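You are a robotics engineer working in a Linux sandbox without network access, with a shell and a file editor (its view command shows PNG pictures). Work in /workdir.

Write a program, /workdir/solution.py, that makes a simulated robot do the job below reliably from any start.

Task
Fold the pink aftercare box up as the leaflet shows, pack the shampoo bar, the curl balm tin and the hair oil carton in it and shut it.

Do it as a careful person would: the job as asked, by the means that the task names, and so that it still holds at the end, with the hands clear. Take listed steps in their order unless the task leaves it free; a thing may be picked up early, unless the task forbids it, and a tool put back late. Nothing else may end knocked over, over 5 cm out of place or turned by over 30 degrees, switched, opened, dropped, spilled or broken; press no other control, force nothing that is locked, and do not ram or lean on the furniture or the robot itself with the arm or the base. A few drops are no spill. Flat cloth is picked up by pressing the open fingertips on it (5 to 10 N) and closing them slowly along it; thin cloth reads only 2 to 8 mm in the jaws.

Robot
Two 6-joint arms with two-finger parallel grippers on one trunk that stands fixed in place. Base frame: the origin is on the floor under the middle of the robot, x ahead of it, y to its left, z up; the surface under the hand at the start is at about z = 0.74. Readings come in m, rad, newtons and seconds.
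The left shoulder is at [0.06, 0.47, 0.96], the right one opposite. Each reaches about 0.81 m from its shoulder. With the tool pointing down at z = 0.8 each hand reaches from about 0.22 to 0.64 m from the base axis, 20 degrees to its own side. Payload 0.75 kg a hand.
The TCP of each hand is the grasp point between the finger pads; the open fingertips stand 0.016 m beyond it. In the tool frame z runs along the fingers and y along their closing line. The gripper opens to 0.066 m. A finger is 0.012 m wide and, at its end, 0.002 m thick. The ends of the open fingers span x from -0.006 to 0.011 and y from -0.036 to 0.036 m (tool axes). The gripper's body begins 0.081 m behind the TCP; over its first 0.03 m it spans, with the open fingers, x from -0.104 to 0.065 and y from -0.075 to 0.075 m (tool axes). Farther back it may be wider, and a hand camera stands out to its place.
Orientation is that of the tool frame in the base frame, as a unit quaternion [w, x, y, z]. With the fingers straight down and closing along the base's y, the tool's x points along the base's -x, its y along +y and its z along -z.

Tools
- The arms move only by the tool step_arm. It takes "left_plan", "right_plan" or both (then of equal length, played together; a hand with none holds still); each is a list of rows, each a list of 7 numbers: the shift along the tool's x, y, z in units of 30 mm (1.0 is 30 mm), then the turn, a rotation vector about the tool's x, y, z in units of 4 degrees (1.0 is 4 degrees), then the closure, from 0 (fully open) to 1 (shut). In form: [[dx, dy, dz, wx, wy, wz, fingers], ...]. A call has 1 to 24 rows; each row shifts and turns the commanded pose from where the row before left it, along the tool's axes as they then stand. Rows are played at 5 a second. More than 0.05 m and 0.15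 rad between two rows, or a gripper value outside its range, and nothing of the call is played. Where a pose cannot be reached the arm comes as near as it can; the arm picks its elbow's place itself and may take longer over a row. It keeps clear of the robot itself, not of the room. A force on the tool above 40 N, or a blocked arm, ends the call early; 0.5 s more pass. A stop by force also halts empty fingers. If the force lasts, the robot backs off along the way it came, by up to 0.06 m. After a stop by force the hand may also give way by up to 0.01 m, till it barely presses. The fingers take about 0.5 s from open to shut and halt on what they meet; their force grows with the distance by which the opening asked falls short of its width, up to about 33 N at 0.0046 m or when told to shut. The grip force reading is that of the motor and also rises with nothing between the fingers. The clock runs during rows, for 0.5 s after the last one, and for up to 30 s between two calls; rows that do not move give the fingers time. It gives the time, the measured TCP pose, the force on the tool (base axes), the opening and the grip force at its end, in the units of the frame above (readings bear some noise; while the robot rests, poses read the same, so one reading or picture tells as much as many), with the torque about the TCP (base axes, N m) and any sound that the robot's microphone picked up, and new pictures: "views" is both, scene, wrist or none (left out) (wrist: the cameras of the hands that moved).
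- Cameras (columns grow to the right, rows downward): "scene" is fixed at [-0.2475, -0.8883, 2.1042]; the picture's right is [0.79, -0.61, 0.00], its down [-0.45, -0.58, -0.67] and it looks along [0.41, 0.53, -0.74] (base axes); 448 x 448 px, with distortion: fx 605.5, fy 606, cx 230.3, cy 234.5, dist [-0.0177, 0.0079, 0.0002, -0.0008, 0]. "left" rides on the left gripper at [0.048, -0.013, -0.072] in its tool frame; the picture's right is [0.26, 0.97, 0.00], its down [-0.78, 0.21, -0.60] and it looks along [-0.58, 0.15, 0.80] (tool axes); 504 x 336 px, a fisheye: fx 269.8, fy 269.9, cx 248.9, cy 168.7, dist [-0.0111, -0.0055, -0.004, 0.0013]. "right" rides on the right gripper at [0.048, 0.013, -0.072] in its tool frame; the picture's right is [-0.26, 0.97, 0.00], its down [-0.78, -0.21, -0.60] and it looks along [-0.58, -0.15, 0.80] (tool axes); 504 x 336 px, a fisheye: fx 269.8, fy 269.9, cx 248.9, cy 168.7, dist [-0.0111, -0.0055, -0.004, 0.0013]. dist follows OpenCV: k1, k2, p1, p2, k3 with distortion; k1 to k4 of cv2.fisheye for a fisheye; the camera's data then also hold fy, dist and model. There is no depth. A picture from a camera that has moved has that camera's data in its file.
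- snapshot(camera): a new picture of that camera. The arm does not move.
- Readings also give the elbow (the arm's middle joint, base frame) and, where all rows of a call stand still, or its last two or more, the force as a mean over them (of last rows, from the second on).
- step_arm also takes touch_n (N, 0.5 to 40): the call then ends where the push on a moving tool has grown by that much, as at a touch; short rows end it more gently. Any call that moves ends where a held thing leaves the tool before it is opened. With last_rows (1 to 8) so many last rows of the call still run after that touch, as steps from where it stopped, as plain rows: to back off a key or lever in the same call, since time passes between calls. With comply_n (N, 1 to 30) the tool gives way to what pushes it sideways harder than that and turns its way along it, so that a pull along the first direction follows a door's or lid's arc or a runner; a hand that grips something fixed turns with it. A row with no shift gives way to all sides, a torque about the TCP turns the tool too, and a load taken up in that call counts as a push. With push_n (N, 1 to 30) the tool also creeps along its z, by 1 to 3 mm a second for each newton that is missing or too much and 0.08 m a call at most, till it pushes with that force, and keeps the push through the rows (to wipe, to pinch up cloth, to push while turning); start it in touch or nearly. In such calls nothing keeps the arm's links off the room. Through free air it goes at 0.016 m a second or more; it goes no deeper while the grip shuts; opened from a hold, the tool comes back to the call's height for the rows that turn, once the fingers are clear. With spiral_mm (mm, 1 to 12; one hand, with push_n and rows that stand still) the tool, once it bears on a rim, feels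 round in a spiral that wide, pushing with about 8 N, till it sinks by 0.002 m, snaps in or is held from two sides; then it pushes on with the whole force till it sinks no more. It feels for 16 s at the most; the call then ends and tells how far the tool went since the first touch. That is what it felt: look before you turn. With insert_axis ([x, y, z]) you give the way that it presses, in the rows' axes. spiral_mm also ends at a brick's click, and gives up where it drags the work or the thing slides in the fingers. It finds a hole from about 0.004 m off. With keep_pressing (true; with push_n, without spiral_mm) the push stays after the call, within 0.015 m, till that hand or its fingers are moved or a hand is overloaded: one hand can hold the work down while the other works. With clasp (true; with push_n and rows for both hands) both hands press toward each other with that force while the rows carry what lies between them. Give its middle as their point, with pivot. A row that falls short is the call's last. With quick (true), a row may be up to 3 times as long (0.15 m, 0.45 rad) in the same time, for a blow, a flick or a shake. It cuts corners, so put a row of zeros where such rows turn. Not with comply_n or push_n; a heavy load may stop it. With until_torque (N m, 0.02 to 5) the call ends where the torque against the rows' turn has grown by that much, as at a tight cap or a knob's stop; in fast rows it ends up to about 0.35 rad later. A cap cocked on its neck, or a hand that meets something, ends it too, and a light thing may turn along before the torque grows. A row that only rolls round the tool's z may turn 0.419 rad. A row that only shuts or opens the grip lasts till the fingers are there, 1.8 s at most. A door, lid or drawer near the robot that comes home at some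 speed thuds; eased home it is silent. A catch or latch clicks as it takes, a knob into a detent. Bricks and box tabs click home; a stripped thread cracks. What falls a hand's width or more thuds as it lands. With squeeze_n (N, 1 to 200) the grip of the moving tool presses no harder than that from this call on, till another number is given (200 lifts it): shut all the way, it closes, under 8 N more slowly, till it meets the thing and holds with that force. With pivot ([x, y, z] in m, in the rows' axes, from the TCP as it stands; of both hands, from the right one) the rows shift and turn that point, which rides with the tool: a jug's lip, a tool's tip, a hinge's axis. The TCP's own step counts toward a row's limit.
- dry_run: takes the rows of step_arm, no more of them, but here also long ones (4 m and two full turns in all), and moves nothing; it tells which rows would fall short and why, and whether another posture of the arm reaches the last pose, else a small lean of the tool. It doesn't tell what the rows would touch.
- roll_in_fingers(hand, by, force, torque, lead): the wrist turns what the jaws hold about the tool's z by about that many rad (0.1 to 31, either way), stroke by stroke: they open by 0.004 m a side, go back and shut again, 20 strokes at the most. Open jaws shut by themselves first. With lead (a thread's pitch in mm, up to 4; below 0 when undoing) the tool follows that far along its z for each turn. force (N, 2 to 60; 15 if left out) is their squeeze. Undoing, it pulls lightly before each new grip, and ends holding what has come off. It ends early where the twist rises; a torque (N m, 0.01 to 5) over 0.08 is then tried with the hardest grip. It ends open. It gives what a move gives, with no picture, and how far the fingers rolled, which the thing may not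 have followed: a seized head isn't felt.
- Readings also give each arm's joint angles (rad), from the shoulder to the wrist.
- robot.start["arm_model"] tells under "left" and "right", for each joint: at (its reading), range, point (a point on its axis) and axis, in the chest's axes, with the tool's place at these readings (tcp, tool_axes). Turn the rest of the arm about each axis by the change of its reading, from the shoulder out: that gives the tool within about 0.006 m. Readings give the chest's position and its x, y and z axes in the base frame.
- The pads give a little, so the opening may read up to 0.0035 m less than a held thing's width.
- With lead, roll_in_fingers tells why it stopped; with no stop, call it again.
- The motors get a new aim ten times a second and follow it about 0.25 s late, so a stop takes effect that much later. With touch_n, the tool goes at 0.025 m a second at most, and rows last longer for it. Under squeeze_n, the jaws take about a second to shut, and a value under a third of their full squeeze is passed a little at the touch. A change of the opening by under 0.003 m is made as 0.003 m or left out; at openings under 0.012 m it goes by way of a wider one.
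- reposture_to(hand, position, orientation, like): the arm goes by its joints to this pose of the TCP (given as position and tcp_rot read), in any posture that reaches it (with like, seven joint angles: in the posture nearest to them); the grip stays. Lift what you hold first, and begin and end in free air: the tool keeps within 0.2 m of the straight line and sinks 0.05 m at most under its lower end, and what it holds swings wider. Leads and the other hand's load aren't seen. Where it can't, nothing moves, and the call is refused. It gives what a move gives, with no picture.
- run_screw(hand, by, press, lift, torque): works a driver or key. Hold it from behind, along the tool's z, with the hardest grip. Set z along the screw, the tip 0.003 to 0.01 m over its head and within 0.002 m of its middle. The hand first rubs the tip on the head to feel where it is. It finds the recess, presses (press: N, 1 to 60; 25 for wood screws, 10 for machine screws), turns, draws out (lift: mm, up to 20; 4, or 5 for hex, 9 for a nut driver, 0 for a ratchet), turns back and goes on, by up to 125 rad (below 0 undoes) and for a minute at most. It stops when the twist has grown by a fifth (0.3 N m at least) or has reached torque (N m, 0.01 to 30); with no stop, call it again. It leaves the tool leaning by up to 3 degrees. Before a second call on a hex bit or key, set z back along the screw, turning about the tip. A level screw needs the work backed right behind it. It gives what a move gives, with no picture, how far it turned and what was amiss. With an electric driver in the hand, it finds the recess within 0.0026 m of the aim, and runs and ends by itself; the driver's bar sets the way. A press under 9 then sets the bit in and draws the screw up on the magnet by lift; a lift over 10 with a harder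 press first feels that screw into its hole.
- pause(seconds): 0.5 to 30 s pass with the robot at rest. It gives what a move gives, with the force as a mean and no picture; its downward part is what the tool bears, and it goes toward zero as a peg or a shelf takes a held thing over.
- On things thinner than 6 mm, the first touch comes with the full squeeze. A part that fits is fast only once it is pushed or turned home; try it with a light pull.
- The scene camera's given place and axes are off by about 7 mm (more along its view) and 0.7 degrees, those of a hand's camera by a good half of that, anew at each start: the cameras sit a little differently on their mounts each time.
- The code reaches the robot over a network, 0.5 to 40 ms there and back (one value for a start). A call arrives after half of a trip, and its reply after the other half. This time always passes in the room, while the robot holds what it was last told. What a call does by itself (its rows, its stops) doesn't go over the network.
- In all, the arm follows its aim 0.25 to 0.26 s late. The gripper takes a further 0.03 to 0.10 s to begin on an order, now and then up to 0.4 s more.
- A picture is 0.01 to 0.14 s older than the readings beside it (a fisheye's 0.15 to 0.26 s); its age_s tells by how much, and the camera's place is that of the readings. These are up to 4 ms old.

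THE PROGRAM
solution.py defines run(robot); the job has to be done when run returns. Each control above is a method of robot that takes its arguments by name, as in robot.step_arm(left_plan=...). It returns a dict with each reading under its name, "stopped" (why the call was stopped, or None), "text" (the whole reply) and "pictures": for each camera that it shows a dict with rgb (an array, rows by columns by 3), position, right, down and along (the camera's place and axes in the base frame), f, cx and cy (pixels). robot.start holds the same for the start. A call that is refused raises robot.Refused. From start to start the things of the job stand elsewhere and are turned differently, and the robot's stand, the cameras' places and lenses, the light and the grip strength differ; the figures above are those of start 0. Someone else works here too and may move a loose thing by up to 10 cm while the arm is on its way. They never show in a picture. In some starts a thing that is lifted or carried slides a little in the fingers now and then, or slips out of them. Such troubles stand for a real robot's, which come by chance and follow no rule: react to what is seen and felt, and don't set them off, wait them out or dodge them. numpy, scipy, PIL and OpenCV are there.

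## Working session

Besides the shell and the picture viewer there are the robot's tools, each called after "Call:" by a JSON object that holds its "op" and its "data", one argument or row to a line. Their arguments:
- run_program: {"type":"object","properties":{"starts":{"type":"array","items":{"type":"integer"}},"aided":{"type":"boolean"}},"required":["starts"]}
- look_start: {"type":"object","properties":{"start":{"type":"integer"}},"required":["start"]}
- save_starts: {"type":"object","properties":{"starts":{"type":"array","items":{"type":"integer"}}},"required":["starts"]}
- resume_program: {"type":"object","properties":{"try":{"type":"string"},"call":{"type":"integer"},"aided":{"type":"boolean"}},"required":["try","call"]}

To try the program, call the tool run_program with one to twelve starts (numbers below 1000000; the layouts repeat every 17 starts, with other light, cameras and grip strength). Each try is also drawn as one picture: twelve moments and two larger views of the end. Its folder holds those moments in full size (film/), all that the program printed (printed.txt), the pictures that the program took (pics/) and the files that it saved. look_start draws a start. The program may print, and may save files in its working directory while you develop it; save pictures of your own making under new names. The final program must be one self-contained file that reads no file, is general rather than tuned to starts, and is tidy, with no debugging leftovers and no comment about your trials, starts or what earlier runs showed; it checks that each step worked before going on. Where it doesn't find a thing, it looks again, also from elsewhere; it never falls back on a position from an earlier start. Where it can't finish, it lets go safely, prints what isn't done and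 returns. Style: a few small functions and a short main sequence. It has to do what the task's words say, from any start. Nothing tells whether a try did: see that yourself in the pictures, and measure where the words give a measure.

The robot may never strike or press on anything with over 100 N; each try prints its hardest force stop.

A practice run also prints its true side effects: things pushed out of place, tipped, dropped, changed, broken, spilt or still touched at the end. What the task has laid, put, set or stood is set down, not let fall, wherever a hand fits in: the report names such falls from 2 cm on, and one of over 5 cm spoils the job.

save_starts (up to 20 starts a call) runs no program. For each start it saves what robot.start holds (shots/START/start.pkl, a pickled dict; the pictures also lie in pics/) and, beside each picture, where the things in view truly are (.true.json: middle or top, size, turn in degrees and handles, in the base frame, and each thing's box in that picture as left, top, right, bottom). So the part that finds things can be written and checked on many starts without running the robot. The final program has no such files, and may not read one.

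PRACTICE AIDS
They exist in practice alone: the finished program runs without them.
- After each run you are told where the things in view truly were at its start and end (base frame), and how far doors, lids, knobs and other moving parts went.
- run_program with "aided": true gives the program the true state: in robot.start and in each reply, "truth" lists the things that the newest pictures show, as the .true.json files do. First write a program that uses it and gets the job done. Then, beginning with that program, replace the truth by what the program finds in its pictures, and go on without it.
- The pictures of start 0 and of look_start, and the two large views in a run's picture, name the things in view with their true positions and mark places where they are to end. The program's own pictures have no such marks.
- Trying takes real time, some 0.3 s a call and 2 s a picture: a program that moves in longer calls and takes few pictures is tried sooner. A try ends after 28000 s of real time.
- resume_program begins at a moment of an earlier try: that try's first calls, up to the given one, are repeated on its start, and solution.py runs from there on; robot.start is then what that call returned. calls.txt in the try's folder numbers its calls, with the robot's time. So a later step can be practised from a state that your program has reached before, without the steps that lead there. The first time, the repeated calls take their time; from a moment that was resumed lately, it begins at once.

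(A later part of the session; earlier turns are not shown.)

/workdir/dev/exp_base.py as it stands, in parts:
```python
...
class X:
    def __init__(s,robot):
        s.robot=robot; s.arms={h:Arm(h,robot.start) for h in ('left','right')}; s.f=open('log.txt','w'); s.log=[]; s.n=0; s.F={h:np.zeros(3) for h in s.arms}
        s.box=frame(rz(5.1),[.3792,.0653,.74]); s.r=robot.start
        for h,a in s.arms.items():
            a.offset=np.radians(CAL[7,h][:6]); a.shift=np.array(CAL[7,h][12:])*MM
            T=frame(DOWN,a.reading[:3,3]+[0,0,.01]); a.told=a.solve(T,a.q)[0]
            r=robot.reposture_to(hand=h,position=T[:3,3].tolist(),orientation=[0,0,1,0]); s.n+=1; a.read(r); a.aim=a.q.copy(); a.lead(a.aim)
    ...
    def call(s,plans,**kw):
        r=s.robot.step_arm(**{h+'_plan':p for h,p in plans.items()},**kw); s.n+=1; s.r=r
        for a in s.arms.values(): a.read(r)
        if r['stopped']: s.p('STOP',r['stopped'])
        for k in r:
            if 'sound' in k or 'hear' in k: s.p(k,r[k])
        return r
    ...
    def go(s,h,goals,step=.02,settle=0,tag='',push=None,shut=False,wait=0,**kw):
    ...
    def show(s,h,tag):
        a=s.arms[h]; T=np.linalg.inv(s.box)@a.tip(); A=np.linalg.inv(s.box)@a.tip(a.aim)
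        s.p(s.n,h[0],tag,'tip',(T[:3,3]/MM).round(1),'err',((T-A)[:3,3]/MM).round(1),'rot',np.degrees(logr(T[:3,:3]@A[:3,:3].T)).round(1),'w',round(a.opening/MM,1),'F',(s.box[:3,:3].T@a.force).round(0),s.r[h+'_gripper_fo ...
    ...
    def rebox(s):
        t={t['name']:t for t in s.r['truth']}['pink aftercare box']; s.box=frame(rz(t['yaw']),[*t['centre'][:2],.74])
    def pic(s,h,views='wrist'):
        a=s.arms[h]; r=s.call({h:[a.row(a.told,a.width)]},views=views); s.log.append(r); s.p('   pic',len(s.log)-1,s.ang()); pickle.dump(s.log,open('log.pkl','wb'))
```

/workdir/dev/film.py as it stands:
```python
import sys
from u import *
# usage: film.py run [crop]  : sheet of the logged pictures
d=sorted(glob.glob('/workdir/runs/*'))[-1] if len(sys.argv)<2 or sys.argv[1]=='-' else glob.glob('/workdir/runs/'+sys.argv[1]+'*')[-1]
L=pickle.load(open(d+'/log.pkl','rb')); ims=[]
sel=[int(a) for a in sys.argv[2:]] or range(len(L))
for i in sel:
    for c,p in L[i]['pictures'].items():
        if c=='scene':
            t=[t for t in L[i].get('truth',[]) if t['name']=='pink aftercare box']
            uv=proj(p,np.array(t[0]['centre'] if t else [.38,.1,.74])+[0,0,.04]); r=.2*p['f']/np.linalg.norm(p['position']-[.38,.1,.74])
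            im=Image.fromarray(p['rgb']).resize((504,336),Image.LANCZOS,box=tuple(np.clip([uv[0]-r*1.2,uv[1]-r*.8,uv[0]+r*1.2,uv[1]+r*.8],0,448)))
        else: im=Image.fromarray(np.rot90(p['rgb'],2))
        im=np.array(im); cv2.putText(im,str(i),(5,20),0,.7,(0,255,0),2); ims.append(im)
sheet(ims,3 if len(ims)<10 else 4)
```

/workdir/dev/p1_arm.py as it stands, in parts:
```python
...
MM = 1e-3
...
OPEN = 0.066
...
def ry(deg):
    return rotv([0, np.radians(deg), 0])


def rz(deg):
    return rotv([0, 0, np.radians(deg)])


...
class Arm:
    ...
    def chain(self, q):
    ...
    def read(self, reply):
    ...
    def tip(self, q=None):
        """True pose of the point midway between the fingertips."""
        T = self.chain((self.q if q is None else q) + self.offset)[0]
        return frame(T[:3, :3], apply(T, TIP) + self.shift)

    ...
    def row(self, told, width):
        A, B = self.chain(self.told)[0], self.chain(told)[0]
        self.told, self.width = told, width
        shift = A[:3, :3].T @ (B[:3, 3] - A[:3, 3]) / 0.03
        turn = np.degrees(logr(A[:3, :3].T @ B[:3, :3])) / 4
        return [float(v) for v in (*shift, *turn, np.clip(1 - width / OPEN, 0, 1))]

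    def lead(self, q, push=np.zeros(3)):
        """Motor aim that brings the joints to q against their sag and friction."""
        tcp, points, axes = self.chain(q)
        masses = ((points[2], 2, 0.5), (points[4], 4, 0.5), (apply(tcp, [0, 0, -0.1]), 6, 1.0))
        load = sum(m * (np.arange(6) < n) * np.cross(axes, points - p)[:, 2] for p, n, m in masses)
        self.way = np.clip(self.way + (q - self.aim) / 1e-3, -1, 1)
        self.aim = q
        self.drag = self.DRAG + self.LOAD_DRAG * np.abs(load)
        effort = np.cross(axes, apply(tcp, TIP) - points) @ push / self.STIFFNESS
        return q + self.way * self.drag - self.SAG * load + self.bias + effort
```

Call:
{"op": "run_program", "data": {
  "starts": [7],
  "aided": true
}}

```text
start 7: the program ran to its end; ended at 94 s after 61 calls; force stops 0; side effects: none; picture: runs/008_start7/film.png
truly, at the start (base frame, m): pink aftercare box middle [0.379, 0.065, 0.741], turned 5.0 degrees; shampoo bar middle [0.49, -0.268, 0.754], turned 107.0 degrees; pink aftercare box inside top [0.379, 0.067, 0.743], turned 5.0 degrees; curl balm tin middle [0.414, -0.286, 0.754], turned 95.0 degrees; hair oil carton middle [0.343, -0.302, 0.754], turned 100.0 degrees; pink aftercare box left side middle [0.273, 0.056, 0.741], turned to -0.0 degrees (shut 90.0, open 0.0); pink aftercare box back wall middle [0.37, 0.166, 0.741], turned to -0.0 degrees (shut 90.0, open 0.0); pink aftercare box left back ear middle [0.265, 0.156, 0.741], turned to 0.0 degrees (shut 90.0, open 0.0); pink aftercare box front wall middle [0.388, -0.036, 0.741], turned to -0.0 degrees (shut 90.0, open 0.0); pink aftercare box right side middle [0.485, 0.075, 0.741], turned to -0.0 degrees (shut 90.0, open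 0.0); pink aftercare box left front ear middle [0.283, -0.046, 0.741], turned to -0.0 degrees (shut 90.0, open 0.0); pink aftercare box wall top middle [0.391, -0.064, 0.741], turned to -0.0 degrees (shut 90.0, open 0.0); pink aftercare box right back ear middle [0.476, 0.175, 0.741], turned to 0.0 degrees (shut 90.0, open 0.0); goods tray middle [0.417, -0.285, 0.745], turned 103.0 degrees; pink aftercare box inner wall middle [0.393, -0.091, 0.741], turned to 0.0 degrees (shut 90.0, open 0.0); pink aftercare box right front ear middle [0.494, -0.028, 0.741], turned to -0.0 degrees (shut 90.0, open 0.0)
truly, at the end (base frame, m): pink aftercare box middle [0.325, 0.075, 0.742], turned 0.0 degrees; shampoo bar middle [0.49, -0.268, 0.754], turned 107.0 degrees; pink aftercare box inside top [0.325, 0.077, 0.743], turned 0.0 degrees; curl balm tin middle [0.414, -0.286, 0.754], turned 95.0 degrees; hair oil carton middle [0.343, -0.302, 0.754], turned 100.0 degrees; pink aftercare box left side middle [0.218, 0.074, 0.742], turned to 0.0 degrees (shut 90.0, open 0.0); pink aftercare box left front ear middle [0.219, -0.028, 0.742], turned to 0.0 degrees (shut 90.0, open 0.0); pink aftercare box front wall middle [0.325, -0.026, 0.742], turned to 0.0 degrees (shut 90.0, open 0.0); pink aftercare box wall top middle [0.325, -0.054, 0.742], turned to 0.0 degrees (shut 90.0, open 0.0); pink aftercare box left back ear middle [0.218, 0.175, 0.742], turned to 0.0 degrees (shut 90.0, open 0.0); pink aftercare box inner wall middle [0.326, -0.082, 0.742], turned to 0.0 degrees (shut 90.0, open 0.0); goods tray middle [0.417, -0.285, 0.745], turned 103.0 degrees; pink aftercare box back wall middle [0.324, 0.176, 0.742], turned to -0.0 degrees (shut 90.0, open 0.0); pink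 aftercare box right side middle [0.431, 0.076, 0.742], turned to 0.0 degrees (shut 90.0, open 0.0); pink aftercare box right front ear middle [0.431, -0.027, 0.742], turned to 0.0 degrees (shut 90.0, open 0.0); pink aftercare box left lid wing middle [0.228, 0.275, 0.742], turned to 0.0 degrees (shut 90.0, open 0.0)
truly, parts that move: pink aftercare box left side turns from 90 (shut) to 0 (open) degrees: -0 at the start, -0 to 0.1 on the way, 0 at the end; pink aftercare box back wall turns from 90 (shut) to 0 (open) degrees: -0 at the start, -0 to -0 on the way, -0 at the end; pink aftercare box left back ear turns from 90 (shut) to 0 (open) degrees: 0 at the start, 0 to 0 on the way, 0 at the end; pink aftercare box front wall turns from 90 (shut) to 0 (open) degrees: -0 at the start, -0 to 0.1 on the way, 0 at the end; pink aftercare box right side turns from 90 (shut) to 0 (open) degrees: -0 at the start, -0 to 0.8 on the way, 0 at the end; pink aftercare box left front ear turns from 90 (shut) to 0 (open) degrees: -0 at the start, -0 to -0 on the way, 0 at the end; pink aftercare box wall top turns from 90 (shut) to 0 (open) degrees: -0 at the start, -0 to -0 on the way, 0 at the end; pink aftercare box right back ear turns from 90 (shut) to 0 (open) degrees: 0 at the start, 0 to 0.1 on the way, 0.1 at the end
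```

```bash
cd /workdir; cat $(ls -d runs/* | tail -1)/log.txt
```

```text
   pic 0 [0 0 0] 5 t0
7 l near/0 tip [-0.8  0.4  9.4] err [-0.8  0.4  0.4] rot [ 0.   0.2 -0. ] w 29.0 F [ 1. -1.  2.] 0.0 [0 0 0] 5 t0
8 l down tip [-1.1  0.9  4. ] err [-1.1  0.9  1. ] rot [ 0.1  0.2 -0.1] w 29.0 F [-0.  1.  2.] 0.0 [0 0 1] 5 t0
9 l N4 tip [-0.9  0.8  3.9] err [-0.9  0.8  0.9] rot [0.1 0.2 0.1] w 28.8 F [-2.  2.  8.] 0.1 [0 0 0] 5 t0
10 l N8 tip [-0.9  0.7  3.7] err [-0.9  0.7  0.7] rot [0.1 0.1 0.1] w 28.8 F [-0. -1. 13.] 0.0 [0 0 0] 5 t0
11 l N12 tip [-0.9  0.6  3.7] err [-0.9  0.6  0.7] rot [-0.  -0.1 -0. ] w 29.0 F [ 2. -4. 16.] 0.1 [0 0 0] 5 t0
15 l near/1 tip [  0.  345.9   8.4] err [ 0.   0.9 -0.6] rot [-0.1  0.1  0.1] w 29.0 F [1. 0. 1.] 0.0 [0 1 1] 5 t0
16 l down tip [ -0.  345.6   0.5] err [-0.   0.6  0.5] rot [-0.2  0.   0.2] w 29.3 F [ 0.  1. 12.] 0.0 [0 1 1] 5 t0
17 l N4 tip [  0.  345.7   0.6] err [0.  0.7 0.6] rot [ 0.2 -0.1  0.1] w 29.3 F [-1. -1. 15.] 0.5 [0 1 1] 5 t0
18 l N8 tip [  0.  345.7   0.5] err [0.  0.7 0.5] rot [ 0.2 -0.1  0.1] w 29.1 F [-1.  0. 19.] 0.0 [0 1 1] 5 t0
19 l N12 tip [  0.1 345.7   0.4] err [0.1 0.7 0.4] rot [ 0.2 -0.2  0.1] w 29.1 F [ 1.  0. 22.] 0.1 [0 1 1] 5 t0
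   pic 1 [0 1 1] 5 t0
24 l near/0 tip [105.7   0.6   7. ] err [ 0.2  0.6 -0.6] rot [0.  0.1 0. ] w 64.0 F [-0. -1.  2.] 0.1 [0 1 1] 5 t0
25 l down tip [105.5   0.8   1.5] err [-0.   0.7 -0.1] rot [ 0.   0.1 -0. ] w 64.0 F [-2.  3.  3.] 0.1 [0 1 0] 5 t0
26 l press tip [105.6   0.7   1.2] err [0.1 0.7 0.1] rot [-0.1  0.1  0. ] w 64.0 F [ 6. -6. 14.] 0.0 [0 1 0] 5 t0
27 l squeeze tip [101.8   3.1   2.2] err [-1.6  3.1  1. ] rot [ 0.1  0.1 -0.1] w 44.8 F [ 5. -4.  2.] 1.9 [-6  2  0] 5 t0 rsi:1
28 l tilt10 tip [96.3  4.1  5.6] err [-0.3  4.1 -0.9] rot [0.3 0.5 0.1] w 24.1 F [ 5. -4.  5.] 0.2 [-7  2  0] 5 t0
29 l tilt25 tip [87.1  4.9  4. ] err [ 1.8  4.9 -4. ] rot [0.3 0.9 0.7] w 0.0 F [ 5. -7.  2.] 8.3 [-5  3  0] 5 t0
30 l tilt40 tip [82.6  5.9  3.9] err [8.3 5.9 0.7] rot [-0.2  0.3  1.2] w 0.0 F [ 4. -1. 11.] 7.6 [-9  4  1] 5 t0
31 l tilt55 tip [82.1  4.  12.6] err [8.  4.  9.3] rot [-0.1  0.4  0.6] w 0.0 F [-2.  7. 26.] 7.5 [-9  4  0] 5 t0
32 l open tip [77.2 -1.7 14.5] err [ 0.9 -1.7  6.4] rot [-1.  -0.2  0.2] w 8.0 F [-1.  0.  1.] 0.0 [-9  4  1] 5 t0
33 l up tip [108.6   1.1  78.1] err [ 1.1  1.1 -1.9] rot [ 0.2 -0.2  0.1] w 65.9 F [-6.  8. -1.] 0.0 [-27   7   1] 3 t0
   pic 2 [-27   7   1] 3 t0
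39 l near/2 tip [105.5   0.2   5.7] err [ 0.   0.2 -1.9] rot [0.  0.2 0.2] w 62.0 F [-6.  5. -1.] 0.0 [-27   7   1] 3 t0
40 l down tip [105.9  -0.3   3.6] err [ 0.4 -0.3  2. ] rot [0.  0.1 0.2] w 62.0 F [-5.  5.  2.] 0.0 [-27   7   1] 3 t0
41 l press tip [106.7  -0.8   1.8] err [ 1.3 -0.8  0.7] rot [-0.  -0.1  0.1] w 62.0 F [-3.  4. 10.] 0.1 [-27   7   0] 3 t0
42 l squeeze tip [103.8   0.8   2.7] err [0.3 0.8 1.5] rot [ 0.3 -0.2 -0.1] w 40.2 F [ 3. -1.  1.] 1.4 [-33   8   0] 3 t0
43 l tilt10 tip [95.2  0.3  5.2] err [ 1.   0.3 -1. ] rot [ 0.1 -0.1  0.3] w 12.6 F [ 3. -2. -2.] 0.2 [-34   8   0] 3 t0
44 l tilt25 tip [83.7  2.4  4.6] err [ 3.6  2.4 -1. ] rot [-0.1  0.3  1. ] w 0.0 F [ 5. -5.  0.] 25.6 [-40  11   1] 2 t0
45 l tilt40 tip [80.5  2.5  4.3] err [6.2 2.5 1.2] rot [-0.7  0.2  1. ] w 0.0 F [2. 0. 7.] 25.8 [-42  11   1] 2 t0
46 l tilt55 tip [80.5 -1.8 13.4] err [ 6.4 -1.8 10.1] rot [-0.4  0.   0.2] w 0.0 F [-1.  7. 22.] 25.8 [-42  10   0] 2 t0
47 l open tip [77.9 -4.7 14.7] err [ 1.5 -4.7  6.7] rot [-1.1 -0.4  0.1] w 8.0 F [ 0. -0. -2.] 0.1 [-42   9   1] 2 t0
48 l up tip [110.2  -1.8  85.1] err [ 2.7 -1.8  5.1] rot [-0.5 -1.   0.3] w 65.9 F [-6.  6.  0.] 0.1 [-54  10   1] 0 t0
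   pic 3 [-54  10   1] 0 t0
54 l near/2 tip [-102.2    0.9   65.7] err [ 3.3  0.9 58.1] rot [ 0.1  0.5 -0.3] w 63.0 F [ 2. -5. -2.] 0.1 [-54  10   1] 0 t0
55 l down tip [-102.2    1.    65.7] err [ 3.3  1.  64.1] rot [ 0.1  0.5 -0.3] w 63.0 F [ 2. -4. -2.] 0.1 [-54  10   1] 0 t0
56 l press tip [-102.2    1.    65.9] err [ 3.3  1.  64.8] rot [ 0.   0.5 -0.3] w 63.0 F [ 2. -5. -2.] 0.0 [-54  10   1] 0 t0
57 l squeeze tip [-99.5  -1.5  68. ] err [ 4.  -1.5 66.8] rot [-0.3 -0.1 -0.1] w 36.1 F [-1.  3. -2.] 0.0 [-54  10   1] 0 t0
58 l tilt50 tip [-90.2  12.6  40.1] err [-4.5 12.6 23. ] rot [11.9 -7.4  6.4] w 0.6 F [-4.  4.  2.] 0.1 [-54  10   1] 0 t0
59 l open tip [-85.6   6.1  39.1] err [-8.7  6.1 31. ] rot [11.3 -6.2  6.9] w 9.0 F [-1.  2.  1.] 0.0 [-54  10   1] 0 t0
60 l up tip [-87.2 -32.2 150.4] err [ 20.3 -32.2  70.4] rot [-1.5 -1.7  1.2] w 65.7 F [ 3. -6. -1.] 0.1 [-54  10   1] 0 t0
   pic 4 [-54  10   1] 0 t0
```

```bash
cd /workdir/dev
python3 - <<'E'
s=open('exp_base.py').read()
s+='''    def sync(s,h):
        a=s.arms[h]; q=a.q.copy(); a.bias*=0; a.aim=q; s.F[h]=np.zeros(3); a.told=a.lead(q); T=a.chain(a.told)[0]; x_,y_,z_,w_=Rotation.from_matrix(T[:3,:3]).as_quat()
        r=s.robot.reposture_to(hand=h,position=T[:3,3].tolist(),orientation=[w_,x_,y_,z_]); s.n+=1; a.read(r)
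'''
open('exp_base.py','w').write(s)
E
cat p1_arm.py exp_base.py - > ../solution.py <<'E'

def stroke(x,h,sx,S,N,tilt,gap_in=7,w=60,y=0,t0=-2.):
    a=x.arms[h]; base=rz(-90 if h=='left' else 90); a.bias*=0
    def pose(t,w,z=3):
        R=ry(-sx*t); return (np.array([sx*(81.5-gap_in),y,z])+R@[sx*(w/2+1),0,0]-[sx,0,0],R@base,w)
    x.go(h,[pose(t0,w,70)],push=(0,0,0),squeeze_n=200); x.go(h,[pose(t0,w,9)],step=.01,settle=3,tag='near')
    x.go(h,[pose(t0,w,3)],step=.003,tag='down')
    keep=a.way.copy(); lead=a.lead
    def fixed(q,F): 
        a.aim=q; a.way=keep.copy(); return lead(q,F)
    a.lead=fixed
    rows=[[0]*6+[1-w*MM/OPEN]]*5+[[0]*6+[1]]*6+x.rows(h,[pose(tilt,55)],step=.015,shut=True)
    x.p(len(rows)); r=x.call({h:rows},push_n=N,squeeze_n=S,keep_pressing=True); x.show(h,'tilted'); x.p(r['text'][:300]); x.p('q-told',((a.q-a.told)*1e3).round())
    a.lead=lead; t=tilt
    x.go(h,[pose(t,64,4)],squeeze_n=200,wait=2,tag='open'); x.p('q-told',((a.q-a.told)*1e3).round())
    p,R,_=pose(t,64,4); x.go(h,[(p+ry(-sx*t)@[0,0,20]+[0,0,30],R,66),pose(0,66,100)],tag='up'); x.sync(h); x.pic(h); x.rebox()

def run(robot):
    x=X(robot)
    x.go('right',[((-60,-330,200),rz(60),66)])
    h='left'; a=x.arms[h]
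    x.go(h,[((0,0,120),rz(-90),30)]); x.pic(h)
    p=(40,0)
    x.go(h,[((*p,50),rz(-90),30)],push=(0,0,0));x.go(h,[((*p,9),rz(-90),30)],step=.01,settle=3,tag='near')
    x.go(h,[((*p,3),rz(-90),30)],tag='down'); x.go(h,[((*p,3),rz(-90),30)],push=(0,0,-10),wait=3,tag='N')
    q=a.told.copy()
    for j,ks in((1,(-1,-2,-3,-4,-5,-6,-4,-2,-1,0,1,0)),(2,(-1,-2,-3,-4,-2,0,2,0))):
        for k in ks:
            r=x.call({h:[a.row(q+np.eye(6)[j]*k*.005,a.width)]+[[0]*6+[1-a.width/OPEN]]*4})
            T,P,A=a.chain(a.q); tau=np.cross(A,T[:3,3]-P)@a.force+A@r[h+'_wrist_torque']
            x.p('j',j,k,((a.q-a.told)*1e3).round(0),tau.round(1),a.force,(a.tip()[:3,3]/MM).round(1))
    x.go(h,[((0,0,120),rz(-90),66)],push=(0,0,0)); x.pic(h); x.rebox()
    stroke(x,h,1,8,10,50)
    stroke(x,h,1,8,10,50)
E
```

```text
(no output)
```

Call:
{"op": "run_program", "data": {
  "starts": [7],
  "aided": true
}}

```text
start 7: the program crashed; ended at 55 s after 38 calls; force stops 0; side effects: care is still touched; picture: runs/009_start7/film.png
truly, at the start (base frame, m): pink aftercare box middle [0.379, 0.065, 0.741], turned 5.0 degrees; shampoo bar middle [0.49, -0.268, 0.754], turned 107.0 degrees; pink aftercare box inside top [0.379, 0.067, 0.743], turned 5.0 degrees; curl balm tin middle [0.414, -0.286, 0.754], turned 95.0 degrees; hair oil carton middle [0.343, -0.302, 0.754], turned 100.0 degrees; pink aftercare box left side middle [0.273, 0.056, 0.741], turned to -0.0 degrees (shut 90.0, open 0.0); pink aftercare box back wall middle [0.37, 0.166, 0.741], turned to -0.0 degrees (shut 90.0, open 0.0); pink aftercare box left back ear middle [0.265, 0.156, 0.741], turned to 0.0 degrees (shut 90.0, open 0.0); pink aftercare box front wall middle [0.388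, -0.036, 0.741], turned to -0.0 degrees (shut 90.0, open 0.0); pink aftercare box right side middle [0.485, 0.075, 0.741], turned to -0.0 degrees (shut 90.0, open 0.0); pink aftercare box left front ear middle [0.283, -0.046, 0.741], turned to -0.0 degrees (shut 90.0, open 0.0); pink aftercare box wall top middle [0.391, -0.064, 0.741], turned to -0.0 degrees (shut 90.0, open 0.0); pink aftercare box right back ear middle [0.476, 0.175, 0.741], turned to 0.0 degrees (shut 90.0, open 0.0); goods tray middle [0.417, -0.285, 0.745], turned 103.0 degrees; pink aftercare box inner wall middle [0.393, -0.091, 0.741], turned to 0.0 degrees (shut 90.0, open 0.0); pink aftercare box right front ear middle [0.494, -0.028, 0.741], turned to -0.0 degrees (shut 90.0, open 0.0)
truly, at the end (base frame, m): pink aftercare box middle [0.376, 0.065, 0.741], turned 5.0 degrees; shampoo bar middle [0.49, -0.268, 0.754], turned 107.0 degrees; pink aftercare box inside top [0.376, 0.067, 0.743], turned 5.0 degrees; curl balm tin middle [0.414, -0.286, 0.754], turned 95.0 degrees; hair oil carton middle [0.343, -0.302, 0.754], turned 100.0 degrees; pink aftercare box right side middle [0.482, 0.074, 0.742], turned to 0.0 degrees (shut 90.0, open 0.0); pink aftercare box right front ear middle [0.491, -0.028, 0.742], turned to 0.0 degrees (shut 90.0, open 0.0); pink aftercare box right back ear middle [0.473, 0.175, 0.742], turned to 0.0 degrees (shut 90.0, open 0.0); pink aftercare box front wall middle [0.385, -0.036, 0.742], turned to 0.0 degrees (shut 90.0, open 0.0); pink aftercare box back wall middle [0.368, 0.166, 0.742], turned to 0.0 degrees (shut 90.0, open 0.0); pink aftercare box wall top middle [0.387, -0.063, 0.742], turned to -0.0 degrees (shut 90.0, open 0.0); pink aftercare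 box inner wall middle [0.39, -0.091, 0.742], turned to -0.0 degrees (shut 90.0, open 0.0); box leaflet middle [0.681, 0.088, 0.873], turned -79.0 degrees; pink aftercare box right lid wing middle [0.455, 0.273, 0.742], turned to 0.0 degrees (shut 90.0, open 0.0); pink aftercare box left side middle [0.27, 0.056, 0.742], turned to 0.0 degrees (shut 90.0, open 0.0); goods tray middle [0.417, -0.285, 0.745], turned 103.0 degrees
truly, parts that move: pink aftercare box left side turns from 90 (shut) to 0 (open) degrees: -0 at the start, -0 to -0 on the way, 0 at the end; pink aftercare box back wall turns from 90 (shut) to 0 (open) degrees: -0 at the start, -0 to -0 on the way, 0 at the end; pink aftercare box left back ear turns from 90 (shut) to 0 (open) degrees: 0 at the start, 0 to 0 on the way, 0 at the end; pink aftercare box front wall turns from 90 (shut) to 0 (open) degrees: -0 at the start, -0 to -0 on the way, 0 at the end; pink aftercare box right side turns from 90 (shut) to 0 (open) degrees: -0 at the start, -0 to -0 on the way, 0 at the end; pink aftercare box left front ear turns from 90 (shut) to 0 (open) degrees: -0 at the start, -0 to -0 on the way, 0 at the end; pink aftercare box wall top turns from 90 (shut) to 0 (open) degrees: -0 at the start, -0 to -0 on the way, -0 at the end; pink aftercare box right back ear turns from 90 (shut) to 0 (open) degrees: 0 at the start, 0 to 0 on the way, 0 at the end
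Traceback (most recent call last):
  File "solution.py", line 236, in run
    stroke(x,h,1,8,10,50)
    ~~~~~~^^^^^^^^^^^^^^^
  File "solution.py", line 216, in stroke
    x.p(len(rows)); r=x.call({h:rows},push_n=N,squeeze_n=S,keep_pressing=True); x.show(h,'tilted'); x.p(r['text'][:300]); x.p('q-told',((a.q-a.told)*1e3).round())
                      ~~~~~~^^^^^^^^^^^^^^^^^^^^^^^^^^^^^^^^^^^^^^^^^^^^^^^^^^
  File "solution.py", line 164, in call
    r=s.robot.step_arm(**{h+'_plan':p for h,p in plans.items()},**kw); s.n+=1; s.r=r
Refused: the rows must be a list of 1 to 24 entries
```

```bash
cd /workdir; cat $(ls -d runs/* | tail -1)/log.txt
```

```text
   pic 0 [0 0 0] 5 t0
10 l near/2 tip [40.1  1.   8. ] err [ 0.1  1.  -1. ] rot [ 0.3  0.1 -0.2] w 29.0 F [-2.  1.  1.] 0.0 [0 0 0] 5 t0
11 l down tip [39.8  1.2  3.7] err [-0.2  1.2  0.7] rot [ 0.3  0.2 -0.2] w 28.8 F [-4.  5.  2.] 0.0 [0 0 0] 5 t0
12 l N tip [40.5  0.4  3.5] err [0.5 0.4 0.5] rot [ 0.1  0.  -0.2] w 29.3 F [ 2. -3. 14.] 0.5 [0 0 0] 5 t0
j 1 -1 [ 1. -1. -3.  2.  6. -3.] [ 0.5 -4.6 -1.5  0.3  0.6 -0. ] [-2.9  2.   9.7] [419.4  69.4 743.6]
j 1 -2 [ 1.  4. -4.  2.  7. -3.] [ 0.2 -3.1 -1.4  0.2  0.   0. ] [-0.7  0.1  5.9] [419.3  69.5 743.6]
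j 1 -3 [ 2.  9. -3.  0.  5. -2.] [-0.3 -3.9 -2.8  0.  -0.6 -0. ] [ 3.  -2.6  6.3] [419.4  69.3 743.6]
j 1 -4 [ 2. 13. -3.  0.  5. -2.] [ 0.3 -1.9 -0.9  0.1  0.  -0. ] [-0.6 -0.1  3.5] [419.3  69.4 743.7]
j 1 -5 [ 3. 18. -3. -2.  7. -2.] [-0.4 -1.3 -1.2  0.  -0.5  0. ] [ 2.2 -1.6  1.5] [419.2  69.6 743.8]
j 1 -6 [ 2. 23. -2.  0.  6. -3.] [ 0.1 -1.1 -1.9  0.1 -1.1 -0. ] [ 3.9 -4.7  0. ] [419.3  69.5 743.8]
j 1 -4 [ 2. 11.  1.  0.  2. -2.] [ 0.4 -0.6  0.1  0.1  0.2 -0. ] [-1.8  1.   1.5] [419.2  69.7 743.7]
j 1 -2 [ 1.  2.  1.  2.  2. -2.] [ 0.4 -3.8 -2.1  0.3 -0.3 -0. ] [-0.3 -0.9  6.7] [419.2  69.6 743.6]
j 1 -1 [ 1. -3.  1.  2.  2. -2.] [ 0.4 -5.4 -3.4  0.3 -0.5 -0. ] [ 1.7 -2.9  9.2] [419.2  69.6 743.6]
j 1 0 [ 1. -8.  2.  2.  0. -3.] [ 0.4 -7.5 -4.3  0.3 -0.3 -0. ] [ 1.6 -2.8 13.4] [419.5  69.5 743.5]
j 1 1 [  1. -13.   2.   2.   0.  -5.] [ 0.5 -6.6 -2.2  0.3  0.9 -0. ] [-3.4  2.6 13.9] [419.4  69.5 743.5]
j 1 0 [ 1. -5. -5.  2.  8. -5.] [ 0.8 -5.9 -1.6  0.4  1.  -0. ] [-4.8  3.3 12.8] [419.4  69.5 743.5]
j 2 -1 [ 1. -5.  0.  2.  8. -5.] [ 0.4 -5.9 -2.2  0.3  0.6 -0. ] [-2.   1.4 12.1] [419.4  69.5 743.5]
j 2 -2 [ 1. -4.  3.  0.  9. -2.] [ 0.5 -5.2 -1.3  0.4  1.2  0. ] [-3.9  3.  11.9] [419.6  69.5 743.5]
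j 2 -3 [ 1. -4.  8.  0.  9. -5.] [ 0.1 -4.1 -0.5  0.1  1.4 -0.1] [-4.1  4.7 10.2] [419.7  69.5 743.5]
j 2 -4 [ 1.  4. -4.  0. 17. -7.] [ 0.3 -2.9  0.8  0.1  1.8 -0.1] [-6.7  6.9  8.8] [421.5  67.7 743.6]
j 2 -2 [ 1.  0. -7.  0.  9. -3.] [ 0.5 -3.5 -0.5  0.3  1.  -0. ] [-4.4  3.5  8.3] [421.3  67.7 743.6]
j 2 0 [ 1. -5. -5.  0. -2. -3.] [ 0.4 -4.3 -1.8  0.3  0.2  0. ] [-1.9  0.9  8.4] [420.9  67.9 743.6]
j 2 2 [  1.  -5. -16.   0.  -2.   0.] [ 0.1 -7.3 -5.2  0.4 -1.3  0.1] [ 4.  -5.1 11.1] [421.   67.9 743.6]
j 2 0 [ 2. -5. -5.  0.  0.  0.] [ 0.5 -5.6 -3.   0.3 -0.1  0. ] [ 0.3 -1.6 10.2] [420.5  68.2 743.6]
   pic 1 [-3  0  1] 5 t0
36 l near/0 tip [105.    0.7   8. ] err [0.5 0.7 0.1] rot [0.1 0.4 0. ] w 60.1 F [-1.  0.  2.] 0.1 [-3  0  1] 5 t0
37 l down tip [105.1   1.    2.3] err [0.6 1.  0.4] rot [-0.   0.2 -0. ] w 60.1 F [ 1. -0.  2.] 0.0 [-3  0  1] 5 t0
27
```

```bash
cd /workdir/dev; python3 - <<'E'
s=open('../solution.py').read()
a=s.index("    p=(40,0)"); b=s.index("    stroke(x,h,1,8,10,50)")
s=s[:a]+s[b:]
s=s.replace("]]*5+[[0]*6+[1]]*6+x.rows(h,[pose(tilt,55)],step=.015,shut=True)","]]*5+[[0]*6+[1]]*6+x.rows(h,[pose(tilt,55)],step=.02,shut=True)")
open('../solution.py','w').write(s)
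E
sed -i 's/^    STIFFNESS.*/    STIFFNESS = np.array([62, 290, 220, 40, 85, 12])/' p1_arm.py
```

```text
(no output)
```

Call:
{"op": "run_program", "data": {
  "starts": [7],
  "aided": true
}}

```text
start 7: the program ran to its end; ended at 53 s after 23 calls; force stops 0; side effects: none; picture: runs/010_start7/film.png
truly, at the start (base frame, m): pink aftercare box middle [0.379, 0.065, 0.741], turned 5.0 degrees; shampoo bar middle [0.49, -0.268, 0.754], turned 107.0 degrees; pink aftercare box inside top [0.379, 0.067, 0.743], turned 5.0 degrees; curl balm tin middle [0.414, -0.286, 0.754], turned 95.0 degrees; hair oil carton middle [0.343, -0.302, 0.754], turned 100.0 degrees; pink aftercare box left side middle [0.273, 0.056, 0.741], turned to -0.0 degrees (shut 90.0, open 0.0); pink aftercare box back wall middle [0.37, 0.166, 0.741], turned to -0.0 degrees (shut 90.0, open 0.0); pink aftercare box left back ear middle [0.265, 0.156, 0.741], turned to 0.0 degrees (shut 90.0, open 0.0); pink aftercare box front wall middle [0.388, -0.036, 0.741], turned to -0.0 degrees (shut 90.0, open 0.0); pink aftercare box right side middle [0.485, 0.075, 0.741], turned to -0.0 degrees (shut 90.0, open 0.0); pink aftercare box left front ear middle [0.283, -0.046, 0.741], turned to -0.0 degrees (shut 90.0, open 0.0); pink aftercare box wall top middle [0.391, -0.064, 0.741], turned to -0.0 degrees (shut 90.0, open 0.0); pink aftercare box right back ear middle [0.476, 0.175, 0.741], turned to 0.0 degrees (shut 90.0, open 0.0); goods tray middle [0.417, -0.285, 0.745], turned 103.0 degrees; pink aftercare box inner wall middle [0.393, -0.091, 0.741], turned to 0.0 degrees (shut 90.0, open 0.0); pink aftercare box right front ear middle [0.494, -0.028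, 0.741], turned to -0.0 degrees (shut 90.0, open 0.0)
truly, at the end (base frame, m): pink aftercare box middle [0.392, 0.058, 0.742], turned 6.0 degrees; shampoo bar middle [0.49, -0.268, 0.754], turned 107.0 degrees; pink aftercare box inside top [0.392, 0.06, 0.743], turned 6.0 degrees; curl balm tin middle [0.414, -0.286, 0.754], turned 95.0 degrees; hair oil carton middle [0.343, -0.302, 0.754], turned 100.0 degrees; pink aftercare box right side middle [0.498, 0.068, 0.742], turned to 0.0 degrees (shut 90.0, open 0.0); pink aftercare box right front ear middle [0.508, -0.034, 0.742], turned to 0.0 degrees (shut 90.0, open 0.0); pink aftercare box right back ear middle [0.488, 0.168, 0.742], turned to 0.1 degrees (shut 90.0, open 0.0); pink aftercare box front wall middle [0.402, -0.043, 0.742], turned to 0.0 degrees (shut 90.0, open 0.0); pink aftercare box back wall middle [0.382, 0.159, 0.742], turned to 0.0 degrees (shut 90.0, open 0.0); box leaflet middle [0.681, 0.088, 0.873], turned -79.0 degrees; pink aftercare box wall top middle [0.405, -0.071, 0.742], turned to -0.0 degrees (shut 90.0, open 0.0); pink aftercare box inner wall middle [0.408, -0.098, 0.742], turned to -0.0 degrees (shut 90.0, open 0.0); goods tray middle [0.417, -0.285, 0.745], turned 103.0 degrees; pink aftercare box right lid wing middle [0.468, 0.267, 0.742], turned to 0.0 degrees (shut 90.0, open 0.0); pink aftercare box left side middle [0.287, 0.047, 0.742], turned to 0.0 degrees (shut 90.0, open 0.0)
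truly, parts that move: pink aftercare box left side turns from 90 (shut) to 0 (open) degrees: -0 at the start, -0 to -0 on the way, 0 at the end; pink aftercare box back wall turns from 90 (shut) to 0 (open) degrees: -0 at the start, -0 to -0 on the way, 0 at the end; pink aftercare box left back ear turns from 90 (shut) to 0 (open) degrees: 0 at the start, 0 to 0 on the way, 0 at the end; pink aftercare box front wall turns from 90 (shut) to 0 (open) degrees: -0 at the start, -0 to -0 on the way, 0 at the end; pink aftercare box right side turns from 90 (shut) to 0 (open) degrees: -0 at the start, -0 to 0.3 on the way, 0 at the end; pink aftercare box left front ear turns from 90 (shut) to 0 (open) degrees: -0 at the start, -0 to -0 on the way, 0 at the end; pink aftercare box wall top turns from 90 (shut) to 0 (open) degrees: -0 at the start, -0 to -0 on the way, -0 at the end; pink aftercare box right back ear turns from 90 (shut) to 0 (open) degrees: 0 at the start, 0 to 0.1 on the way, 0.1 at the end
```

```bash
cd /workdir; cat $(ls -d runs/* | tail -1)/log.txt
```

```text
   pic 0 [0 0 0] 5 t0
9 l near/2 tip [105.2   0.2   8. ] err [0.8 0.2 0.1] rot [-0.1  0.  -0.3] w 60.1 F [-7.  9.  1.] 0.1 [0 0 0] 5 t0
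10 l down tip [104.7  -0.1   2.5] err [ 0.2 -0.1  0.6] rot [-0.2  0.2 -0.2] w 60.1 F [-6.  5.  2.] 0.0 [0 0 0] 5 t0
23
11 l tilted tip [91.7 -4.  18.6] err [-0.1 -4.  -6.3] rot [-0.4  0.1 -0.3] w 0.0 F [-1.  3.  2.] 5.3 [ 8 -4  1] 5 t0
time_s: 26.9
left_position: [0.4551, 0.0741, 0.7621]
left_tcp_rot: [0.275, 0.605, 0.69, 0.287]
left_ft_force: [-1.1, 3.4, 1.9]
left_still pressing with: 10
left_wrist_torque: [-0.11, 0.01, -0.13]
left_width: 0.0
left_gripper_force: 5.3
left_joint angles: [1.023, 0.86, 0.0, 1.492, -1.196, 0.778, 0.48
q-told [  1.  24.   1. -10.  -6.  16.]
12 l open tip [100.4  -3.4  29.8] err [ 5.7 -3.4  0.5] rot [-0.6 -0.5  0.1] w 63.1 F [1. 1. 0.] 0.1 [ 7 -4  0] 5 t0
q-told [ -7.  44.   5. -10.   1.   8.]
13 l up tip [107.7  -4.1  96.7] err [ 0.2 -4.1 -3.3] rot [-0.7 -0.8 -0.7] w 63.6 F [-7.  8. -0.] 0.2 [ 7 -4  1] 5 t0
   pic 1 [ 7 -4  1] 5 t0
17 l near/0 tip [103.5   0.6   8.1] err [-0.9  0.6  0.2] rot [ 0.2 -0.  -0. ] w 59.5 F [ 2. -1.  1.] 0.0 [ 7 -4  1] 5 t0
18 l down tip [102.9   1.    2. ] err [-1.6  1.   0. ] rot [ 0.3  0.2 -0.1] w 59.5 F [-5.  3.  4.] 0.1 [ 7 -4  0] 5 t0
23
19 l tilted tip [91.2 -0.  17.7] err [-0.6 -0.  -7.1] rot [-0.3  0.4  0.2] w 16.2 F [0. 0. 2.] 0.1 [14 -7  1] 6 t0
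time_s: 46.8
left_position: [0.461, 0.0732, 0.7615]
left_tcp_rot: [0.272, 0.604, 0.692, 0.287]
left_ft_force: [0.2, 0.1, 1.5]
left_still pressing with: 10
left_wrist_torque: [-0.11, 0.03, -0.1]
left_width: 0.0162
left_gripper_force: 0.1
left_joint angles: [1.011, 0.873, 0.0, 1.464, -1.176, 0.778, 0.
q-told [ 1. 21. -1. -3. -7. 14.]
20 l open tip [99.8  0.9 29.9] err [5.1 0.9 0.6] rot [-0.4 -0.3  0.5] w 63.4 F [-0.  2. -0.] 0.0 [13 -7  0] 6 t0
q-told [-6. 39.  4. -6.  2.  6.]
21 l up tip [107.7   0.4  95. ] err [ 0.2  0.4 -5. ] rot [ 0.  -0.1  0.2] w 63.7 F [-8.  8.  0.] 0.0 [13 -7  1] 6 t0
   pic 2 [13 -7  1] 6 t0
```

```bash
cd /workdir/dev; python3 - <<'E'
s=open('p1_arm.py').read()
s=s.replace("        self.way = np.clip(self.way + (q - self.aim) / 1e-3, -1, 1)","        self.way = np.clip(self.way + (q - self.aim) / (12e-3 if push.any() else 1e-3), -1, 1)")
open('p1_arm.py','w').write(s)
s=open('exp_base.py').read()
s=s.replace("r=s.call({h:[a.row(a.told,a.width)]},views=views)","r=s.call({h:[[0]*6+[s.last[h]]]},views=views)").replace("s.n+=1; s.r=r\n        for a","s.n+=1; s.r=r; s.last.update({h:p[-1][6] for h,p in plans.items()})\n        for a").replace("s.log=[]; s.n=0;","s.log=[]; s.n=0; s.last={'left':0,'right':0};")
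open('exp_base.py','w').write(s)
E
cat p1_arm.py exp_base.py - > ../solution.py <<'E'

def stroke(x,h,sx,S,N,tilts,gap_in=7,w=60,y=0,t0=-2.5):
    a=x.arms[h]; base=rz(-90 if h=='left' else 90); a.bias*=0
    def pose(t,w,z=3.7):
        R=ry(-sx*t); return (np.array([sx*(81.5-gap_in),y,z])+R@[sx*(w/2+1),0,0]-[sx,0,0],R@base,w)
    x.go(h,[pose(t0,w,70)],push=(0,0,0),squeeze_n=200); x.go(h,[pose(t0,w,10)],step=.01,settle=3,tag='near')
    x.go(h,[pose(t0,w)],step=.003,tag='down'); x.go(h,[pose(t0,w)],push=(0,0,-N),wait=2,tag='press'); x.pic(h)
    for k in range(2): x.go(h,[pose(t0,w)],shut=True,squeeze_n=S,wait=3,tag='squeeze')
    x.pic(h); ww=a.opening/MM
    for t in tilts:
        x.go(h,[pose(t,ww)],step=.015,shut=True,tag='tilt%d'%t)
        if t<12: x.pic(h)
        if a.opening<.04: break
    x.go(h,[pose(t,62,6)],push=(0,0,0),squeeze_n=200,wait=2,tag='open')
    p,R,_=pose(t,62,4); x.go(h,[(p+ry(-sx*t)@[0,0,20]+[0,0,30],R,66),pose(0,66,100)],tag='up'); x.pic(h); x.rebox()

def run(robot):
    x=X(robot)
    x.go('right',[((-60,-330,200),rz(60),66)])
    h='left'; a=x.arms[h]
    x.go(h,[((0,0,120),rz(-90),30)]); x.pic(h)
    stroke(x,h,1,8,12,(2,6,15,30,50))
    stroke(x,h,1,12,16,(2,6,15,30,50),t0=-2)
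E
```

```text
(no output)
```

Call:
{"op": "run_program", "data": {
  "starts": [7],
  "aided": true
}}

```text
start 7: the program ran to its end; ended at 62 s after 43 calls; force stops 0; side effects: none; picture: runs/011_start7/film.png
truly, at the start (base frame, m): pink aftercare box middle [0.379, 0.065, 0.741], turned 5.0 degrees; shampoo bar middle [0.49, -0.268, 0.754], turned 107.0 degrees; pink aftercare box inside top [0.379, 0.067, 0.743], turned 5.0 degrees; curl balm tin middle [0.414, -0.286, 0.754], turned 95.0 degrees; hair oil carton middle [0.343, -0.302, 0.754], turned 100.0 degrees; pink aftercare box left side middle [0.273, 0.056, 0.741], turned to -0.0 degrees (shut 90.0, open 0.0); pink aftercare box back wall middle [0.37, 0.166, 0.741], turned to -0.0 degrees (shut 90.0, open 0.0); pink aftercare box left back ear middle [0.265, 0.156, 0.741], turned to 0.0 degrees (shut 90.0, open 0.0); pink aftercare box front wall middle [0.388, -0.036, 0.741], turned to -0.0 degrees (shut 90.0, open 0.0); pink aftercare box right side middle [0.485, 0.075, 0.741], turned to -0.0 degrees (shut 90.0, open 0.0); pink aftercare box left front ear middle [0.283, -0.046, 0.741], turned to -0.0 degrees (shut 90.0, open 0.0); pink aftercare box wall top middle [0.391, -0.064, 0.741], turned to -0.0 degrees (shut 90.0, open 0.0); pink aftercare box right back ear middle [0.476, 0.175, 0.741], turned to 0.0 degrees (shut 90.0, open 0.0); goods tray middle [0.417, -0.285, 0.745], turned 103.0 degrees; pink aftercare box inner wall middle [0.393, -0.091, 0.741], turned to 0.0 degrees (shut 90.0, open 0.0); pink aftercare box right front ear middle [0.494, -0.028, 0.741], turned to -0.0 degrees (shut 90.0, open 0.0)
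truly, at the end (base frame, m): pink aftercare box middle [0.374, 0.067, 0.742], turned 5.0 degrees; shampoo bar middle [0.49, -0.268, 0.754], turned 107.0 degrees; pink aftercare box inside top [0.374, 0.069, 0.743], turned 5.0 degrees; curl balm tin middle [0.414, -0.286, 0.754], turned 95.0 degrees; hair oil carton middle [0.343, -0.302, 0.754], turned 100.0 degrees; pink aftercare box right side middle [0.48, 0.076, 0.742], turned to 1.0 degrees (shut 90.0, open 0.0); pink aftercare box right front ear middle [0.489, -0.026, 0.742], turned to 0.0 degrees (shut 90.0, open 0.0); pink aftercare box right back ear middle [0.471, 0.177, 0.742], turned to 0.0 degrees (shut 90.0, open 0.0); pink aftercare box front wall middle [0.383, -0.034, 0.742], turned to 0.0 degrees (shut 90.0, open 0.0); box leaflet middle [0.681, 0.088, 0.873], turned -79.0 degrees; pink aftercare box back wall middle [0.366, 0.168, 0.742], turned to -0.0 degrees (shut 90.0, open 0.0); pink aftercare box wall top middle [0.385, -0.062, 0.742], turned to -0.0 degrees (shut 90.0, open 0.0); pink aftercare box inner wall middle [0.388, -0.089, 0.742], turned to -0.0 degrees (shut 90.0, open 0.0); goods tray middle [0.417, -0.285, 0.745], turned 103.0 degrees; pink aftercare box right lid wing middle [0.453, 0.275, 0.742], turned to 0.0 degrees (shut 90.0, open 0.0); pink aftercare box left side middle [0.268, 0.058, 0.742], turned to 0.0 degrees (shut 90.0, open 0.0)
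truly, parts that move: pink aftercare box left side turns from 90 (shut) to 0 (open) degrees: -0 at the start, -0 to -0 on the way, 0 at the end; pink aftercare box back wall turns from 90 (shut) to 0 (open) degrees: -0 at the start, -0 to -0 on the way, -0 at the end; pink aftercare box left back ear turns from 90 (shut) to 0 (open) degrees: 0 at the start, 0 to 0 on the way, 0 at the end; pink aftercare box front wall turns from 90 (shut) to 0 (open) degrees: -0 at the start, -0 to -0 on the way, 0 at the end; pink aftercare box right side turns from 90 (shut) to 0 (open) degrees: -0 at the start, -0 to 10.1 on the way, 1 at the end; pink aftercare box left front ear turns from 90 (shut) to 0 (open) degrees: -0 at the start, -0 to -0 on the way, 0 at the end; pink aftercare box wall top turns from 90 (shut) to 0 (open) degrees: -0 at the start, -0 to -0 on the way, -0 at the end; pink aftercare box right back ear turns from 90 (shut) to 0 (open) degrees: 0 at the start, 0 to 0 on the way, 0 at the end
```

```bash
cd /workdir; cat $(ls -d runs/* | tail -1)/log.txt; cd dev; python3 film.py
```

```text
   pic 0 [0 0 0] 5 t0
10 l near/2 tip [102.9  -0.4   7.5] err [-1.5 -0.4 -1.1] rot [0.1 0.2 0.1] w 60.1 F [-8.  8.  2.] 0.1 [0 0 0] 5 t0
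11 l down tip [102.4  -0.    3.2] err [-2.  -0.   0.8] rot [0.3 0.4 0.1] w 60.1 F [-4.  5.  2.] 0.1 [0 0 0] 5 t0
12 l press tip [102.6   0.6   1.7] err [-1.9  0.6 -0.7] rot [0.3 0.1 0.1] w 60.1 F [-4.  4. 13.] 0.0 [0 0 0] 5 t0
   pic 1 [0 0 0] 5 t0
14 l squeeze tip [101.5   0.    1.6] err [-3.   0.  -0.8] rot [ 0.3  0.2 -0.1] w 57.3 F [ 1. -2. 14.] 8.9 [0 0 0] 5 t0
15 l squeeze tip [101.5   0.    1.6] err [-3.   0.  -0.8] rot [ 0.3  0.2 -0.2] w 57.3 F [ 2. -1. 15.] 9.1 [0 0 0] 5 t0
   pic 2 [0 0 0] 5 t0
17 l tilt2 tip [101.6   0.6   4.2] err [-1.5  0.6 -0.5] rot [ 0.4  0.2 -0.1] w 56.6 F [ 8. -8.  5.] 6.2 [0 0 0] 5 t0 rsi:5
   pic 3 [0 0 0] 5 t0 rsi:6
19 l tilt6 tip [101.    0.7   6.4] err [-2.   0.7 -0.4] rot [0.2 0.2 0. ] w 56.4 F [ 6. -7.  5.] 5.4 [0 0 0] 5 t0 rsi:10
   pic 4 [0 0 0] 5 t0 rsi:10
21 l tilt15 tip [95.6  0.6  9. ] err [-6.6  0.6 -2.4] rot [ 0.6  0.7 -0.1] w 42.0 F [ 1. -2.  2.] 0.2 [1 0 1] 5 t0
22 l tilt30 tip [90.9  1.4  9. ] err [-8.2  1.4 -9.5] rot [0.9 1.2 0.5] w 16.7 F [ 4. -6.  1.] 0.0 [5 0 0] 6 t0
23 l open tip [104.   -5.9  28.7] err [ 2.8 -5.9  6.7] rot [-0.6 -0.2  0.2] w 61.6 F [-1.  1. -2.] 0.0 [-3  0  1] 5 t0
24 l up tip [108.5  -3.2 103.6] err [ 1.  -3.2  3.6] rot [-0.2 -0.6  0.2] w 64.5 F [-8.  8. -0.] 0.1 [-3  0  1] 5 t0
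   pic 5 [-3  0  1] 5 t0
30 l near/2 tip [105.    1.5   7.5] err [ 0.5  1.5 -1.4] rot [0.2 0.3 0.1] w 59.6 F [-7.  9.  1.] 0.1 [-3  0  1] 5 t0
31 l down tip [105.    1.6   1.8] err [ 0.5  1.6 -0.8] rot [-0.   0.1  0. ] w 59.6 F [ 5. -4.  7.] 0.4 [-3  0  0] 5 t0
32 l press tip [104.9   1.5   1.5] err [ 0.4  1.5 -1.1] rot [-0.  0. -0.] w 59.6 F [-1. -1. 18.] 0.1 [-3  0  0] 5 t0
   pic 6 [-3  0  0] 5 t0
34 l squeeze tip [103.    1.3   1.6] err [-1.5  1.3 -1. ] rot [ 0.2  0.3 -0.1] w 54.9 F [ 4. -4. 19.] 9.2 [-3  0  0] 5 t0
35 l squeeze tip [102.9   1.4   1.6] err [-1.5  1.4 -1. ] rot [ 0.2  0.3 -0.1] w 54.9 F [ 3. -3. 19.] 9.8 [-3  0  0] 5 t0
   pic 7 [-3  0  0] 5 t0
37 l tilt2 tip [102.3   1.7   4.2] err [ 0.4  1.7 -0.5] rot [ 0.2 -0.1 -0.1] w 54.7 F [ 2. -3.  7.] 9.9 [-3  0  0] 5 t0 rsi:5
   pic 8 [-2  0  0] 5 t0 rsi:1
39 l tilt6 tip [94.9  0.9  4.8] err [-6.9  0.9 -1.9] rot [ 0.6  0.5 -0.8] w 26.3 F [-0. -1.  9.] 1.2 [1 0 0] 5 t0 rsi:1
   pic 9 [ 4 -1  0] 5 t0 rsi:1
41 l open tip [106.5  -0.3  12.6] err [ 1.2 -0.3  3.2] rot [-0.2 -0.3 -0.3] w 61.5 F [-4.  7.  1.] 0.1 [-5  2  1] 5 t0 rsi:1
42 l up tip [109.   -1.4 105. ] err [ 1.5 -1.4  5. ] rot [-0.2 -0.5 -0.2] w 65.5 F [-7.  8. -1.] 0.1 [-5  2  1] 5 t0 rsi:1
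   pic 10 [-5  2  1] 5 t0 rsi:1
```

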